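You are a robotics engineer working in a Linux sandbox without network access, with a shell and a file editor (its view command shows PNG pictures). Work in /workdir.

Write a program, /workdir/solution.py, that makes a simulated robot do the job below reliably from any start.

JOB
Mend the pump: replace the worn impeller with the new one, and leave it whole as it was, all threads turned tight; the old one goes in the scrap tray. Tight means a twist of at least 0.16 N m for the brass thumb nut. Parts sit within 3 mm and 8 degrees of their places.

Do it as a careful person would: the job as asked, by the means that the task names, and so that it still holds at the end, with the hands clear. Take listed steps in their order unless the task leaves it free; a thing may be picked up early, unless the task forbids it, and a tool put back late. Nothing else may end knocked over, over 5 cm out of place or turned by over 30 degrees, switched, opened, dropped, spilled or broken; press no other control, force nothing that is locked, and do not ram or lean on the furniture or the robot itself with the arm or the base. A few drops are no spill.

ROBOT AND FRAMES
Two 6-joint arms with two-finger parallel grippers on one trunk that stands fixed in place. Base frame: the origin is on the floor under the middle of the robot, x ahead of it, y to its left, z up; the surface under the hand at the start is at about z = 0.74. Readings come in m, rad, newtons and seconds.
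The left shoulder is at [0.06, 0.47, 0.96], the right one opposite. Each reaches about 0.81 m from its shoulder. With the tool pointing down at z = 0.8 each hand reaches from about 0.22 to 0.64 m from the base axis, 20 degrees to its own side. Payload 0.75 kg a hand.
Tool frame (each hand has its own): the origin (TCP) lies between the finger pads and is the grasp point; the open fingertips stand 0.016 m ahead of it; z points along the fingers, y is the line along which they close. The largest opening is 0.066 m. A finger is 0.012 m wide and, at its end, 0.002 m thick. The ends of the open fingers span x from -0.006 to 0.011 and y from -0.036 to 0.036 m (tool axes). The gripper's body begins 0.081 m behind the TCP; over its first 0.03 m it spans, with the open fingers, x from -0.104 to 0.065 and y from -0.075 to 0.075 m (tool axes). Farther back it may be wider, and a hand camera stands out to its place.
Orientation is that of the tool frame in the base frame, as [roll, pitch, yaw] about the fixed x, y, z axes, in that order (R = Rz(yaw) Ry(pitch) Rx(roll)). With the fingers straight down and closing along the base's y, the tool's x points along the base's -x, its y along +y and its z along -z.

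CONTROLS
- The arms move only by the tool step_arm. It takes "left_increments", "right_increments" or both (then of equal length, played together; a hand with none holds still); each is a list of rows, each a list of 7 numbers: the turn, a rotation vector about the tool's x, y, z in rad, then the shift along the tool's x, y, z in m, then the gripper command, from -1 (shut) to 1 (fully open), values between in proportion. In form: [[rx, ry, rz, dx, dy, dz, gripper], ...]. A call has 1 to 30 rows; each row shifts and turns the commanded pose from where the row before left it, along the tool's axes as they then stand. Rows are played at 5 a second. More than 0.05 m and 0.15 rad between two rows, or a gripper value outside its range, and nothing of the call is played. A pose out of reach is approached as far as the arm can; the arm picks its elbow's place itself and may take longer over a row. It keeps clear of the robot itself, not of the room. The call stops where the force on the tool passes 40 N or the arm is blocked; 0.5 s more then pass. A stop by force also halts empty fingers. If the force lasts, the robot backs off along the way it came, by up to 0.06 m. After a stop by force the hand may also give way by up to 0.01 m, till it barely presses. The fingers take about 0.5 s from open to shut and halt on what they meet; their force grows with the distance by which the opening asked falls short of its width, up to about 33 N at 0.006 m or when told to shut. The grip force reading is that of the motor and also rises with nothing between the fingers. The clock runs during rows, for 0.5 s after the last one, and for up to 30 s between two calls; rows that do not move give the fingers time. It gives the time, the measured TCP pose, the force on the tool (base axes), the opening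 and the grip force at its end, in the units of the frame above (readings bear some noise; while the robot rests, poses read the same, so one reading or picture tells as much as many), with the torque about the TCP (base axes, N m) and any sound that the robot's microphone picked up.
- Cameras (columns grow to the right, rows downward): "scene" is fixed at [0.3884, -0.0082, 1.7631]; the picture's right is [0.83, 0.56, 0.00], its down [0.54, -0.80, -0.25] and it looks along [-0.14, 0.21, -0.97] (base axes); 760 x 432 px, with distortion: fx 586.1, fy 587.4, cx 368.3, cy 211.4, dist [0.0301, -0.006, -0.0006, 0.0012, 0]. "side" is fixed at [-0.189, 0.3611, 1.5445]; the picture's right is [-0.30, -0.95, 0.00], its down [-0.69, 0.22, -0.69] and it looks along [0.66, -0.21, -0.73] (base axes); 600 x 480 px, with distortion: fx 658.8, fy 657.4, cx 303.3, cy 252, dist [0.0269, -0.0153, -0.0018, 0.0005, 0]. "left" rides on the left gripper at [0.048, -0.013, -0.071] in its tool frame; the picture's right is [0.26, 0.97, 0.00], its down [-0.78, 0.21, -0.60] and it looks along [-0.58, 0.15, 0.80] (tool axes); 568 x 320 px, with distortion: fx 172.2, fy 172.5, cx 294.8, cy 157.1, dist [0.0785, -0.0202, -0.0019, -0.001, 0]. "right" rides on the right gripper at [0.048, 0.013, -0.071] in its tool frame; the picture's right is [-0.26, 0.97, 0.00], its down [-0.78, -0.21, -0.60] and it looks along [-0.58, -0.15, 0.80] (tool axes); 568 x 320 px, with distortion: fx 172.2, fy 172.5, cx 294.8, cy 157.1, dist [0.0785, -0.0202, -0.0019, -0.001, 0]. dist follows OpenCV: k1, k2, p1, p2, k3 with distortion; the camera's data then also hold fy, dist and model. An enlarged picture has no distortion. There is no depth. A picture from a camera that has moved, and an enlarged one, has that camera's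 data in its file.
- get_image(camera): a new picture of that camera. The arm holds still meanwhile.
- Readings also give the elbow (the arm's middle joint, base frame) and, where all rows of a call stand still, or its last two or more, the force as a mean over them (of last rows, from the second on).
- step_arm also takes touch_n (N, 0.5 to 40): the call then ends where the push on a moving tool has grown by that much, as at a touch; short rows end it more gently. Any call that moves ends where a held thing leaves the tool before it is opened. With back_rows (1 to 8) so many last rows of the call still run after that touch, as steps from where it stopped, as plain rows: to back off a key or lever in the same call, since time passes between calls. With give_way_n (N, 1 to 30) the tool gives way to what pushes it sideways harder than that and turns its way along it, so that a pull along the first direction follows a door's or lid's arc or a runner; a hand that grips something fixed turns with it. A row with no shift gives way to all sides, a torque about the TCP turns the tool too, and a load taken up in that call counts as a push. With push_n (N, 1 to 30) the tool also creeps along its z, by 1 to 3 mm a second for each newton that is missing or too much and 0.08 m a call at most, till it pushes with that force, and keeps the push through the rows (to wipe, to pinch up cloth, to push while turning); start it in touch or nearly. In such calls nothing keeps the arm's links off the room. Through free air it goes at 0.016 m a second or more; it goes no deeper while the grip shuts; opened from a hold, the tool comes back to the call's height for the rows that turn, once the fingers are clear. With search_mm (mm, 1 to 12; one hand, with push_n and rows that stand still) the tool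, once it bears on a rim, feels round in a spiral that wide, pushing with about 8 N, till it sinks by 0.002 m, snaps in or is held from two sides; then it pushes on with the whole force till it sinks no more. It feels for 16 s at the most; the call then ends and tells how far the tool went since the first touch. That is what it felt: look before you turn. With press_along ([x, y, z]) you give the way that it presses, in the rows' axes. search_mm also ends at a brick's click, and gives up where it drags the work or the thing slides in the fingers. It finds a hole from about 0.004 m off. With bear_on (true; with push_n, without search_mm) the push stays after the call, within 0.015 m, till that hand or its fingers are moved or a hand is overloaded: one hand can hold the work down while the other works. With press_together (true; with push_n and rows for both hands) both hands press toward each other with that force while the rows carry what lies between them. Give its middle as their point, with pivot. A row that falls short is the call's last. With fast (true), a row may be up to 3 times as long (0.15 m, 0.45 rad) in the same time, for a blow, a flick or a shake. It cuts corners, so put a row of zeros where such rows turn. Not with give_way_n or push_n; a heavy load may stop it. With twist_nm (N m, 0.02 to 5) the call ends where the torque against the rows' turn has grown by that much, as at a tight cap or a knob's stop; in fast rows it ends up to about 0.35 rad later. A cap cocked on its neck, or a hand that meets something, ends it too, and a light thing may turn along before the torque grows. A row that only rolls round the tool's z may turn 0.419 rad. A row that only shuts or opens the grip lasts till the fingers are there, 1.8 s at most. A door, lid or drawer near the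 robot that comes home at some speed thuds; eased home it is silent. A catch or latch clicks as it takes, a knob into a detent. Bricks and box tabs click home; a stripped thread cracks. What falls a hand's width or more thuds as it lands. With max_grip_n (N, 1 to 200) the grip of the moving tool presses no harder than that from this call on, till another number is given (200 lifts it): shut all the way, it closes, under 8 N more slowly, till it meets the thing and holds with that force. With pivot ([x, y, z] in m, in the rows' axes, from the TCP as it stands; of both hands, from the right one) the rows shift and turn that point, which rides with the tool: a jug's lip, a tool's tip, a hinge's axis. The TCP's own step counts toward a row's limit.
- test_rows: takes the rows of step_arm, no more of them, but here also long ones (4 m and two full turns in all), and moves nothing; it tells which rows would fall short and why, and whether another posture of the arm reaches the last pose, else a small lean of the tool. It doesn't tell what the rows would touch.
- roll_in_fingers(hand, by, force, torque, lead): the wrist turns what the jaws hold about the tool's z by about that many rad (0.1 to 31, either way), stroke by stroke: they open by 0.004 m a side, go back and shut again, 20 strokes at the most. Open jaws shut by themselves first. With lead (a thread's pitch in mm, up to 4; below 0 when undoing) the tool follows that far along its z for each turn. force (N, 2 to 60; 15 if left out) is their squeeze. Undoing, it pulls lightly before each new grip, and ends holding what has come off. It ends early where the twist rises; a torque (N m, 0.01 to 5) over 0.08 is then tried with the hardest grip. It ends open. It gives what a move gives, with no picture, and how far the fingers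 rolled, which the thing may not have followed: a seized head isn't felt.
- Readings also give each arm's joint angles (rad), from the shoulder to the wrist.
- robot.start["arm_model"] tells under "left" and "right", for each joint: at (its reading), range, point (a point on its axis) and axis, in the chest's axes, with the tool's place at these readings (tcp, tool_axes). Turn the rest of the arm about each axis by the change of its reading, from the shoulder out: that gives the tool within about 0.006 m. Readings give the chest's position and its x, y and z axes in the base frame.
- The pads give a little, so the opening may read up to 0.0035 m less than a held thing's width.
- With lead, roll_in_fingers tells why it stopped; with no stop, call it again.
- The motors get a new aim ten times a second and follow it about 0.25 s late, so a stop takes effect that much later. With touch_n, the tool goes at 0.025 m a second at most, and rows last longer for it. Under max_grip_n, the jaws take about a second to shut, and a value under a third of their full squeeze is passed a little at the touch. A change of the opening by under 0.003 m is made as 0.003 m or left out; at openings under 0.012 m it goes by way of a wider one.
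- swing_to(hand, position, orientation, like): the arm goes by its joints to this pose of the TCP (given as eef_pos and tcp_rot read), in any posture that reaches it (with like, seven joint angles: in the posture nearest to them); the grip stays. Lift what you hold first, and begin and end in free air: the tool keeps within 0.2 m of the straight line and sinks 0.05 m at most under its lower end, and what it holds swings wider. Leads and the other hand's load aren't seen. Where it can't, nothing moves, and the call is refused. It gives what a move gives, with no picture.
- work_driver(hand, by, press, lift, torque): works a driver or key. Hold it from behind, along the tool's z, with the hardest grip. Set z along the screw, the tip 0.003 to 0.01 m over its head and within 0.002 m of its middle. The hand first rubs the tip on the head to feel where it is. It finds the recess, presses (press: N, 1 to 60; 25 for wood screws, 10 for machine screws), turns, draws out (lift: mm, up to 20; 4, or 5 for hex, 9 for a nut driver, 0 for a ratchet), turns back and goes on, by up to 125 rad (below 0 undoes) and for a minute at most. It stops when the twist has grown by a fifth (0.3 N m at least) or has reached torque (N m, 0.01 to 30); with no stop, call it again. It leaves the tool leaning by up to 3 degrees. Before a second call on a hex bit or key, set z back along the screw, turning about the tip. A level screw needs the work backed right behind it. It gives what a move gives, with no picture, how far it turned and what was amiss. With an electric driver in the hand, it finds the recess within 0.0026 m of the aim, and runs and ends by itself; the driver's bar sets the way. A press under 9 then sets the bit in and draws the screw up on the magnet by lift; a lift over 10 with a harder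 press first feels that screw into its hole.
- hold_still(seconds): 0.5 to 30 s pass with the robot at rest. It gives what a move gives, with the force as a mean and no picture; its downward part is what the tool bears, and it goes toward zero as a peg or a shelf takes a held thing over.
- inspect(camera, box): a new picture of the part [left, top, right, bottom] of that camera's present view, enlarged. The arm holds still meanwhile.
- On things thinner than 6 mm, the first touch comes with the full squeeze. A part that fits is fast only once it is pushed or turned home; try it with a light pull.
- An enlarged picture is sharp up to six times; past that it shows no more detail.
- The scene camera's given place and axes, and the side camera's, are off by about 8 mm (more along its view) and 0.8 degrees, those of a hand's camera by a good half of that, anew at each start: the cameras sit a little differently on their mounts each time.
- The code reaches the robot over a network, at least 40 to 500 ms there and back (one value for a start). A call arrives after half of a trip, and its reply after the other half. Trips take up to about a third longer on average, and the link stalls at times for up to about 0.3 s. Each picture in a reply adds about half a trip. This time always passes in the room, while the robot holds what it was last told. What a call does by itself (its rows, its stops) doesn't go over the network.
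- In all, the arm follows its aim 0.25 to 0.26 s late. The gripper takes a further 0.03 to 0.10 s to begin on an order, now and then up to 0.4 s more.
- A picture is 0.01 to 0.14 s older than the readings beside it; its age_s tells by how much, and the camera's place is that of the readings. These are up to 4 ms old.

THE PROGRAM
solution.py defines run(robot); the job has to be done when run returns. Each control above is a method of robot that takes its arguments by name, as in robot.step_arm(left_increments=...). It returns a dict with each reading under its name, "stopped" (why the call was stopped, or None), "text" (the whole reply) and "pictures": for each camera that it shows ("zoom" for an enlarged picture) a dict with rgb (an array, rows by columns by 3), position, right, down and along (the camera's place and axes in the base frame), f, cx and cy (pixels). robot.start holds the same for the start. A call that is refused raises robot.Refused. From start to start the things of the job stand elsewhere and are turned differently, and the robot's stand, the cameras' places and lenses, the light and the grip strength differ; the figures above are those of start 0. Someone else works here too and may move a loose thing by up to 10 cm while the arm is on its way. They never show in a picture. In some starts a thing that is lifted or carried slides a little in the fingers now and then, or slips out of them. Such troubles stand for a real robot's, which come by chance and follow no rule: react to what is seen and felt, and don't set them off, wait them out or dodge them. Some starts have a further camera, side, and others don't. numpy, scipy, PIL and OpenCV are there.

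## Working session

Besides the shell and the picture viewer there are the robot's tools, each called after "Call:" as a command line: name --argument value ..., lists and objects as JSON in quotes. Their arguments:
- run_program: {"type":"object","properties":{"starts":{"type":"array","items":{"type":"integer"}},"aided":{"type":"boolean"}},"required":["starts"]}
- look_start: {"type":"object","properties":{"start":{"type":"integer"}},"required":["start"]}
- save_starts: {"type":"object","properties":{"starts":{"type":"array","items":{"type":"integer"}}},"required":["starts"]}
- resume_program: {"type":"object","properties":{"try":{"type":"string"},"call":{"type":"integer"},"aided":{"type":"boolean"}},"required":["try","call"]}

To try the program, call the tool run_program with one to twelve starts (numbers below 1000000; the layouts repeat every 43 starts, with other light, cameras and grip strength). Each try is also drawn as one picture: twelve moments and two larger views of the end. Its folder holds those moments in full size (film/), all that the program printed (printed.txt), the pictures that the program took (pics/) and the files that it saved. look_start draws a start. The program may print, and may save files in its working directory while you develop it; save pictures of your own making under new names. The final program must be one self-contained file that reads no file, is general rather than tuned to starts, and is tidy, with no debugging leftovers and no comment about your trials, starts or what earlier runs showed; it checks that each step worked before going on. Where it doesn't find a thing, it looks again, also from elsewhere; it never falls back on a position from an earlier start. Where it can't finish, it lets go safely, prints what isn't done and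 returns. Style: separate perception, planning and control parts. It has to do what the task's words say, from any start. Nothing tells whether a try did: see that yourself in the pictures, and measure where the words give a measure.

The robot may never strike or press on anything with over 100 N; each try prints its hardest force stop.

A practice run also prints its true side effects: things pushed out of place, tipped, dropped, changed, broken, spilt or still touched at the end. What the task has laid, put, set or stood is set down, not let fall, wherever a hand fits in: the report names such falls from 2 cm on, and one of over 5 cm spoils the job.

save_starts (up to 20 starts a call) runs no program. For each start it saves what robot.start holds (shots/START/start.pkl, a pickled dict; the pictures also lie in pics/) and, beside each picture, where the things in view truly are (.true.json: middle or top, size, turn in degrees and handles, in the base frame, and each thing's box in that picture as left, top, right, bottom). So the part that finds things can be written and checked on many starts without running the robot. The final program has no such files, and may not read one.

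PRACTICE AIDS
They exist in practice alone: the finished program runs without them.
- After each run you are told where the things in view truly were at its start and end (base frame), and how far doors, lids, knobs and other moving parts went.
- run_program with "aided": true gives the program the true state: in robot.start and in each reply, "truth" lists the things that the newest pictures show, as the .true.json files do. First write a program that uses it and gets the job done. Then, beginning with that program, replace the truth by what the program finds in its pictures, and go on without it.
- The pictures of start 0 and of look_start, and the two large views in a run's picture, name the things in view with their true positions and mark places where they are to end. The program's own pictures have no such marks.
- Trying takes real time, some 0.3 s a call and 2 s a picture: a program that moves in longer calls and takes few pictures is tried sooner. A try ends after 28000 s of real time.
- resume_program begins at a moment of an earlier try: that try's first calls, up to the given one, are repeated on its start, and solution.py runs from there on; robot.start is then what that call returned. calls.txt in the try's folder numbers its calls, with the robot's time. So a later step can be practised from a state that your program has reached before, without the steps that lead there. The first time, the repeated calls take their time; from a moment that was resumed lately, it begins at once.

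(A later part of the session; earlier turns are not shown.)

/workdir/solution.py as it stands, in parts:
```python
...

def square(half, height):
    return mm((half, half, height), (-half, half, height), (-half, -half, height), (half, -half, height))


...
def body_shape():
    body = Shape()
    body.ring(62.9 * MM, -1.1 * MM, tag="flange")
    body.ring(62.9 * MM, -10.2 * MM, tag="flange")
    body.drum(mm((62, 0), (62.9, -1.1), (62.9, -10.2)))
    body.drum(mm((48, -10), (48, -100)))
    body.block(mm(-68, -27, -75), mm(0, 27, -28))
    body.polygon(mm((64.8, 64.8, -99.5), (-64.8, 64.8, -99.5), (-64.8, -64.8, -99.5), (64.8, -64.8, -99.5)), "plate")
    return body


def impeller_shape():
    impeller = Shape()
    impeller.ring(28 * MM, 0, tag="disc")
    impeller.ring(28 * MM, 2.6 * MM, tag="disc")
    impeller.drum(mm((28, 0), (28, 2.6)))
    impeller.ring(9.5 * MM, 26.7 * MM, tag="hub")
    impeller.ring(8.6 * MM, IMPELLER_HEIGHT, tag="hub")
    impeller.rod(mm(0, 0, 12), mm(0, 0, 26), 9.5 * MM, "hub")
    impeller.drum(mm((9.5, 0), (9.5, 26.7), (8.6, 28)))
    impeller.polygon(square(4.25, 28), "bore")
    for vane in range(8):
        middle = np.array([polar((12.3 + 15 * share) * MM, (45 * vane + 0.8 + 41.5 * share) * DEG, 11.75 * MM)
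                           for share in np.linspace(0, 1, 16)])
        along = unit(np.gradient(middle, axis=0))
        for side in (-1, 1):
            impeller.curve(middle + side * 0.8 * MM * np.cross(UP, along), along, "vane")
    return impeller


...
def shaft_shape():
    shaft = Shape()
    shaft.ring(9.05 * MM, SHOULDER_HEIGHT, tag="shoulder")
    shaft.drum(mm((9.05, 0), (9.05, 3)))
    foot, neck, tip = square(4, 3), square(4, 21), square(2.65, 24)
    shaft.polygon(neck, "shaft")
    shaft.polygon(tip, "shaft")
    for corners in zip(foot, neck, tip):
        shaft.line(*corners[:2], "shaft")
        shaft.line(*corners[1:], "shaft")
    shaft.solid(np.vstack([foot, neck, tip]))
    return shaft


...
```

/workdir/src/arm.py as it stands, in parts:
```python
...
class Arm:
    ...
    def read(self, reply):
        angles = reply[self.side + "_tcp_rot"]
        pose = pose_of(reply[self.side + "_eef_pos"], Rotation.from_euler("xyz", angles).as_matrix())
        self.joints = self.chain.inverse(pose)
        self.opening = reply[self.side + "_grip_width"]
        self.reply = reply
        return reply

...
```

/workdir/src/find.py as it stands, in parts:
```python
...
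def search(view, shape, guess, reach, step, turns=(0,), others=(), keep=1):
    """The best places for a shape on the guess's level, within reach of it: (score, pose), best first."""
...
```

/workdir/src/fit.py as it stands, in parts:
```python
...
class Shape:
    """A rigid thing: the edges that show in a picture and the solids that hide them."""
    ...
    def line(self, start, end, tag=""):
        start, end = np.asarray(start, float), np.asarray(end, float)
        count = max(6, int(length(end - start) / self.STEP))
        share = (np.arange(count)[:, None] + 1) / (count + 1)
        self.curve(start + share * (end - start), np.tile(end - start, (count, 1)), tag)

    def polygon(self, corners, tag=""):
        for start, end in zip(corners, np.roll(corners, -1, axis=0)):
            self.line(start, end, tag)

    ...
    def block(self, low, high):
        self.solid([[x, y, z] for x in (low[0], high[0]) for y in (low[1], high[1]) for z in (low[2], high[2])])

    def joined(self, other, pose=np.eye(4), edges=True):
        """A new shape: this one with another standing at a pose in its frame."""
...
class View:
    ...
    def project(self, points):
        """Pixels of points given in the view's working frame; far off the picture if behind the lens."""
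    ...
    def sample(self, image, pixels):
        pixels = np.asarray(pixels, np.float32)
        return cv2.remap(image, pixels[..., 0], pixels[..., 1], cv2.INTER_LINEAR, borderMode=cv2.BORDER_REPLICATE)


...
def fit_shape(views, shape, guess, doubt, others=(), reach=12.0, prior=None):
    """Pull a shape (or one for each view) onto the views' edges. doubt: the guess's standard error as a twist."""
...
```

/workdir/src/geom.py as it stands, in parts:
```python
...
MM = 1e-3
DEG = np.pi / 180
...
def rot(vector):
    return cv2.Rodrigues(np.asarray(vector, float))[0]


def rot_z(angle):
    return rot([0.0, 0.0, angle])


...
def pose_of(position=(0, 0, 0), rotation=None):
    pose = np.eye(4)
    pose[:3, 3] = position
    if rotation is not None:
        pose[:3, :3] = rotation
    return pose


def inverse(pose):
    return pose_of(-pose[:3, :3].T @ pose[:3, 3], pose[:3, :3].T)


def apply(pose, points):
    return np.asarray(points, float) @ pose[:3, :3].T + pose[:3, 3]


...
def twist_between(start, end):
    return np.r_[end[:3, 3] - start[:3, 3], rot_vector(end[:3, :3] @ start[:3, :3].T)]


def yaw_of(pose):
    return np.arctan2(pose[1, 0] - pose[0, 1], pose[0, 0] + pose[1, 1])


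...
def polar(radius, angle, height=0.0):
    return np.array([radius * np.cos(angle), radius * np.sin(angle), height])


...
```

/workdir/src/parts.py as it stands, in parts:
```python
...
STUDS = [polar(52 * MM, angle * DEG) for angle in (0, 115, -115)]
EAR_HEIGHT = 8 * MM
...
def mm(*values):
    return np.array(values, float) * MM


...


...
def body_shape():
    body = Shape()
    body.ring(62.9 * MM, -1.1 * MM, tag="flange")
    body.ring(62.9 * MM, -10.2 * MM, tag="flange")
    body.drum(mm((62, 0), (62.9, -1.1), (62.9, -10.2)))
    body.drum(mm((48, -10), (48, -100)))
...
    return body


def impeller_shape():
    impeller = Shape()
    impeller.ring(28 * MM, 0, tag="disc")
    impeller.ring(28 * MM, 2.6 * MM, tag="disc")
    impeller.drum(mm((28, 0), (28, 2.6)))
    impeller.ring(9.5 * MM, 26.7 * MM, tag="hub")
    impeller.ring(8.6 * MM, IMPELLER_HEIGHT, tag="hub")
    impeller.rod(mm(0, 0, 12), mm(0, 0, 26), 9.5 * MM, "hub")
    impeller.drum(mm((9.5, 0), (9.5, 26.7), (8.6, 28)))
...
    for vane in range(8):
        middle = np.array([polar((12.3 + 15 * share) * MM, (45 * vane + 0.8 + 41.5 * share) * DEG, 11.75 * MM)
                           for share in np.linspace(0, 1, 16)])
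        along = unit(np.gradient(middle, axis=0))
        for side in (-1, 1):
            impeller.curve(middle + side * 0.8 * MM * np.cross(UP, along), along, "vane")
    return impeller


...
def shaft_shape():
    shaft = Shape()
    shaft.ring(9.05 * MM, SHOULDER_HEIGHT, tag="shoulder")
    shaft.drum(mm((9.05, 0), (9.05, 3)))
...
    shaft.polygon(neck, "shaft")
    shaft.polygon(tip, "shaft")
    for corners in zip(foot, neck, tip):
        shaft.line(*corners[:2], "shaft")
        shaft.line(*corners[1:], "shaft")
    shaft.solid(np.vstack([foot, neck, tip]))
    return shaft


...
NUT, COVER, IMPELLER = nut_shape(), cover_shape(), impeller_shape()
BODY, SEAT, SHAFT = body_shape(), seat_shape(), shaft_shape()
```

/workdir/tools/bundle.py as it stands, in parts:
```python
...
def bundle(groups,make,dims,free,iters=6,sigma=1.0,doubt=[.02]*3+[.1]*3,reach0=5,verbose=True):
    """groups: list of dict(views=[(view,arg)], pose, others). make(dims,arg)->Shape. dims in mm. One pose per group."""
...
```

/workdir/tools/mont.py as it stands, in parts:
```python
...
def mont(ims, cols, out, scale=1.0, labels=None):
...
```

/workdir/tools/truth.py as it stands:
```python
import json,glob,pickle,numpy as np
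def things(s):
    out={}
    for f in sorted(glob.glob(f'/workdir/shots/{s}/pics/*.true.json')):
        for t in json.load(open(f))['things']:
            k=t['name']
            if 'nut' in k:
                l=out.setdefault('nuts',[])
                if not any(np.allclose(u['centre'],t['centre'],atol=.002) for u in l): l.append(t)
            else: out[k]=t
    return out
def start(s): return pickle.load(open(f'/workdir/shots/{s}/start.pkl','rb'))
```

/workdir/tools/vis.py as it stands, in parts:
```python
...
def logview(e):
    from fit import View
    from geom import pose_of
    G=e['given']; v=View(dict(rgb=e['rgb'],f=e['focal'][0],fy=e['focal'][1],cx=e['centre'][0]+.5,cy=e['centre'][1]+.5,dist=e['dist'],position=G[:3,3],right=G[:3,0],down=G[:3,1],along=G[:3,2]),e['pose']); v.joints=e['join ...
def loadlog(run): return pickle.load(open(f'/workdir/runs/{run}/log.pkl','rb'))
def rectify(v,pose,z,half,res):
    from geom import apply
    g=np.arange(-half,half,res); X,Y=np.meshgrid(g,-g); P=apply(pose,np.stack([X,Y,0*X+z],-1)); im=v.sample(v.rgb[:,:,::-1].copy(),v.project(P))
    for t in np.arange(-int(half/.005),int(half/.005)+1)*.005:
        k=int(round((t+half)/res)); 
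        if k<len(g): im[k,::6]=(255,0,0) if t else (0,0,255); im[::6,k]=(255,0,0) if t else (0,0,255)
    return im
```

View /workdir/tmp/a.png

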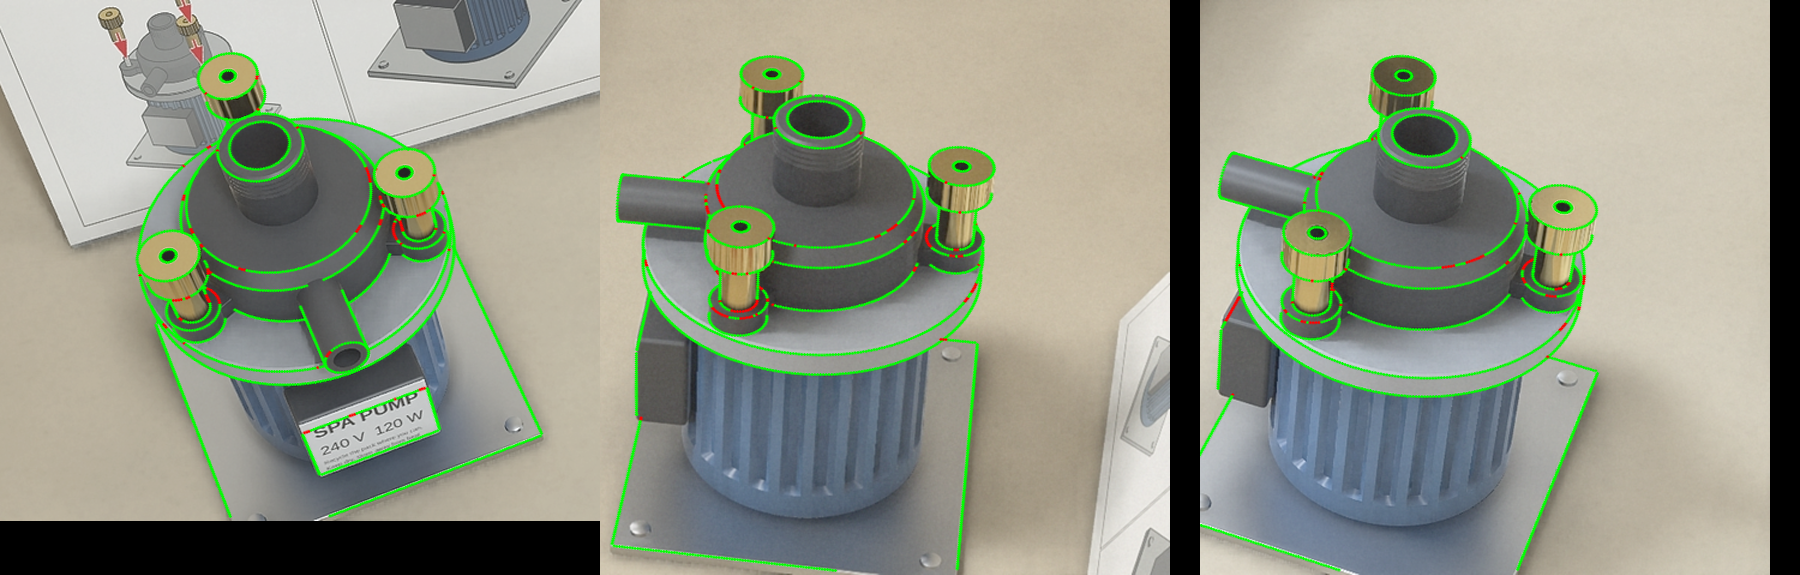

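```bash
cd /workdir && python - <<'E'
s=open('src/parts.py').read()
s=s.replace("body.block(mm(-68, -27, -75), mm(0, 27, -28))","body.block(mm(-62.5, -27.5, -72), mm(0, 27.5, -34))")
s=s.replace('body.polygon(mm((64.8, 64.8, -99.5), (-64.8, 64.8, -99.5), (-64.8, -64.8, -99.5), (64.8, -64.8, -99.5)), "plate")','body.polygon(rectangle(64.8, 69.8, -99.5), "plate")')
s=s.replace('''def square(half, height):
    return mm((half, half, height), (-half, half, height), (-half, -half, height), (half, -half, height))
''','''def rectangle(x, y, height):
    return mm((x, y, height), (-x, y, height), (-x, -y, height), (x, -y, height))
''')
s=s.replace("square(4.25, 28)","rectangle(4.25, 4.25, 28)").replace("square(4, 3), square(4, 21), square(2.65, 24)","rectangle(4, 4, 3), rectangle(4, 4, 21), rectangle(2.65, 2.65, 24)")
open('src/parts.py','w').write(s)
E
grep -n "rectangle\|block(" src/parts.py
cat > tools/stowed.py <<'E'
from vis import *
from find import *
from truth import things
PUMP=BODY.joined(COVER)
for st in STUDS: PUMP=PUMP.joined(NUT,pose_of(st+[0,0,EAR_HEIGHT]))
STOWED=(0,1,2,3,4,5,6,8,10,17,18,21)
def stowed(s,cam='scene'):
    L=loadlog(f'020_start{s}')['log']; t=things(s); c=t['black pump cover']; yaw=(c['yaw']+90)*DEG
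    pump=pose_of([*(t['nuts'][0]['centre'][:2])[:0],*(np.mean([n['centre'][:2] for n in t['nuts']],0)-(rot_z(yaw)@np.mean(STUDS,0))[:2]),.844],rot_z(yaw))
    e=[e for e in L if e['tag']==cam+'zoom'][0]; z=logview(e); f=fit_shape([z],PUMP,pose_of(e['fit'][:3,3],rot_z(yaw_of(e['fit']))),[8*MM]*3+[1*DEG]*3,reach=10)
    v=logview([e for e in L if e['tag']==cam][0]); v.pose=pump@inverse(f.pose)@v.pose; return v,pump,t,f.support
E
cat > tmp/g13.py <<'E'
import sys; sys.path.insert(0,'tools')
from stowed import *
ims=[]
for s in (2,3):
    v,pump,t,sup=stowed(s); l=t['spa pump leaflet']; P=pose_of([*l['centre'][:2],.74],rot_z((l['yaw']+90)*DEG))
    for xt in (.0965,):
        sl=np.arctan2(.265,xt+.0965); F=P@pose_of([-.0965,0,0],rot([0,-sl,0]))@pose_of([.16,0,0],rot_z(-np.pi/2))
        g=np.arange(-.24,.24,.001); X,Y=np.meshgrid(g,-g[60:-60]); im=v.sample(v.rgb[:,:,::-1].copy(),v.project(apply(F,np.stack([X,Y,0*X],-1)))); ims.append(im)
for s,z in ((2,.83),(3,.83),(0,.83),(17,.83)):
    v,pump,t,sup=stowed(s); X,Y=np.meshgrid(np.arange(.72,-.72,-.003),np.arange(.9,-.18,-.003)); im=v.sample(v.rgb[:,:,::-1].copy(),v.project(np.stack([Y,X,0*X+z],-1)))
    for x in (.15,.2): im[int((.9-x)/.003),::4]=(0,0,255)
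    ims.append(im)
mont(ims,3,'tmp/a.png',1)
E
python tmp/g13.py
```

```text
23:def rectangle(x, y, height):
67:    body.block(mm(-62.5, -27.5, -72), mm(0, 27.5, -34))
68:    body.polygon(rectangle(64.8, 69.8, -99.5), "plate")
81:    impeller.polygon(rectangle(4.25, 4.25, 28), "bore")
107:    foot, neck, tip = rectangle(4, 4, 3), rectangle(4, 4, 21), rectangle(2.65, 2.65, 24)
```

View /workdir/tmp/a.png

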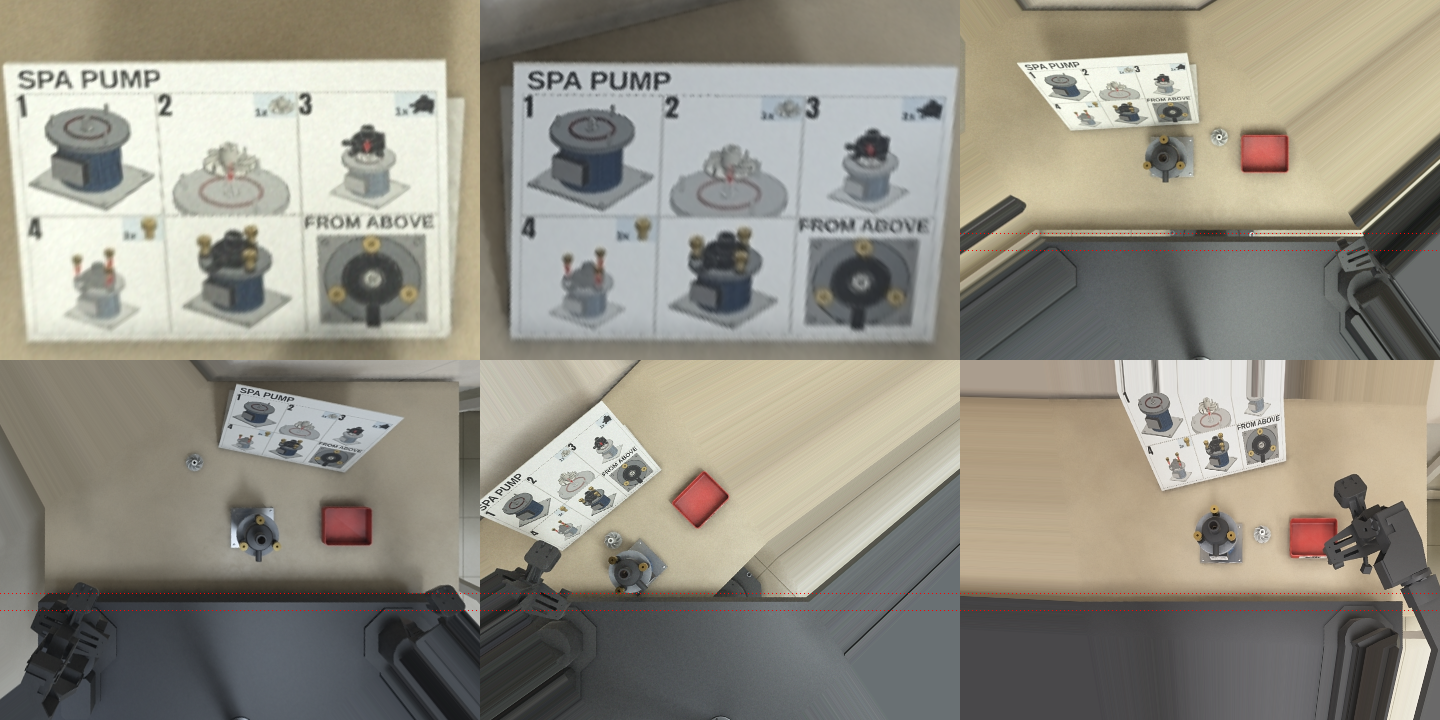

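```bash
cd /workdir
cat > tmp/g14.py <<'E'
import sys; sys.path.insert(0,'tools')
from stowed import *
from bundle import *
def make(d,arg):
    d={k:v*MM for k,v in d.items()}; S=Shape(); S.STEP=5*MM
    a,b=np.array([-.0965,0,.002]),np.array([d['xt'],0,d['zt']]); y=np.array([0,d['w'],0])
    S.polygon(np.array([a-y,a+y,b+y,b-y]))
    for k in ('m',): S.line(a+(b-a)*d[k]/.28-y*.95,a+(b-a)*d[k]/.28+y*.95)
    for s in (-1,1): S.line(a+(b-a)*.03+[0,s*d['c'],0],a+(b-a)*.87+[0,s*d['c'],0])
    return S
G=[]
for s in (0,2,3,4,10,18,21):
    v,pump,t,sup=stowed(s); l=t['spa pump leaflet']; P=pose_of([*l['centre'][:2],.74],rot_z((l['yaw']+90)*DEG)); G.append(dict(views=[(v,0)],pose=P,prior=P,doubt=[.003,.003,.001,.003,.003,.01],others=[(PUMP,pump,2*MM)]))
dims=bundle(G,make,dict(xt=0,zt=265,w=210,m=126,c=67),['xt','zt','w','m','c'],reach0=14,iters=10)
for g in G: print((twist_between(g['prior'],g['pose'])*[1e3,1e3,1e3,57,57,57]).round(1))
ims=[]
for s in (0,2,3,10,17,21):
    v,pump,t,sup=stowed(s); l=t['scrap tray']; P=pose_of([*l['centre'][:2],.74],rot_z((l['yaw']+90)*DEG)); ims.append(rectify(v,P,.035,.09,.0005)[:,:,:])
mont(ims,3,'tmp/a.png')
E
python tmp/g14.py
```

```text
rms 0.672 support 0.501 xt=8.18(0.52), zt=255.91(0.65), w=203.24(0.15), m=137.85(0.20), c=66.49(0.10)
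[ 2.9  0.1 -4.9  0.   0.1  0. ]
[ 0.7 -6.9 -0.7  0.7 -0.4 -0. ]
[ 2.7  9.9  1.6 -0.1  0.3  2.2]
[11.1 -2.9  1.8  0.2  0.5  0.5]
[ 0.1  3.3  4.1  0.1  0.1 -1.9]
[ 1.7 -0.3 -0.1 -0.2 -0.2 -0.2]
[ 1.8 -4.2 -0.3 -0.4 -0.2 -0.2]
```

View /workdir/tmp/a.png

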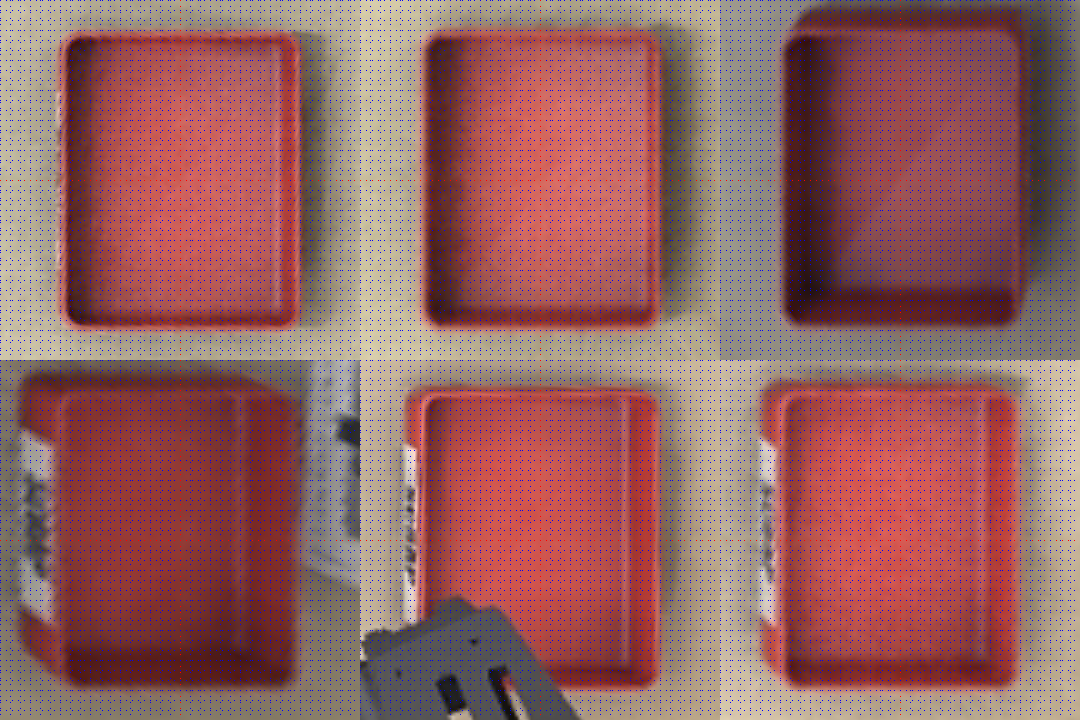

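```bash
cd /workdir; wc -l src/*.py tools/*.py; cat src/geom.py
```

```text
  151 src/arm.py
   75 src/find.py
  231 src/fit.py
   79 src/geom.py
   98 src/kin.py
  136 src/parts.py
    8 tools/build.py
   32 tools/bundle.py
  116 tools/explib.py
   25 tools/kin.py
   13 tools/mont.py
   10 tools/plot.py
    7 tools/resume.py
    7 tools/showlog.py
   11 tools/stowed.py
   12 tools/truth.py
   30 tools/vis.py
 1041 total
import cv2
import numpy as np
from scipy.optimize import least_squares
from scipy.spatial import ConvexHull
from scipy.spatial.transform import Rotation

# ---------------------------------------------------------------------------
# Geometry. A pose is a 4 x 4 matrix, a twist is [shift, rotation vector].
# ---------------------------------------------------------------------------

MM = 1e-3
DEG = np.pi / 180
UP = np.array([0.0, 0.0, 1.0])


def rot(vector):
    return cv2.Rodrigues(np.asarray(vector, float))[0]


def rot_z(angle):
    return rot([0.0, 0.0, angle])


def rot_vector(matrix):
    return Rotation.from_matrix(matrix).as_rotvec()


def pose_of(position=(0, 0, 0), rotation=None):
    pose = np.eye(4)
    pose[:3, 3] = position
    if rotation is not None:
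        pose[:3, :3] = rotation
    return pose


def inverse(pose):
    return pose_of(-pose[:3, :3].T @ pose[:3, 3], pose[:3, :3].T)


def apply(pose, points):
    return np.asarray(points, float) @ pose[:3, :3].T + pose[:3, 3]


def shifted(pose, shift):
    """The pose moved along the axes of its parent frame."""
    return pose_of(shift) @ pose


def nudged(pose, twist):
    """The pose moved by a twist about its own origin, along its parent's axes."""
    return pose_of(pose[:3, 3] + twist[:3], rot(twist[3:]) @ pose[:3, :3])


def twist_between(start, end):
    return np.r_[end[:3, 3] - start[:3, 3], rot_vector(end[:3, :3] @ start[:3, :3].T)]


def yaw_of(pose):
    return np.arctan2(pose[1, 0] - pose[0, 1], pose[0, 0] + pose[1, 1])


def tilt_of(pose):
    return np.arccos(np.clip(pose[2, 2], -1, 1))


def wrap(angle, period=2 * np.pi):
    return (angle + period / 2) % period - period / 2


def polar(radius, angle, height=0.0):
    return np.array([radius * np.cos(angle), radius * np.sin(angle), height])


def length(vector):
    return float(np.linalg.norm(vector))


def unit(vectors):
    return vectors / (np.linalg.norm(vectors, axis=-1, keepdims=True) + 1e-12)
```

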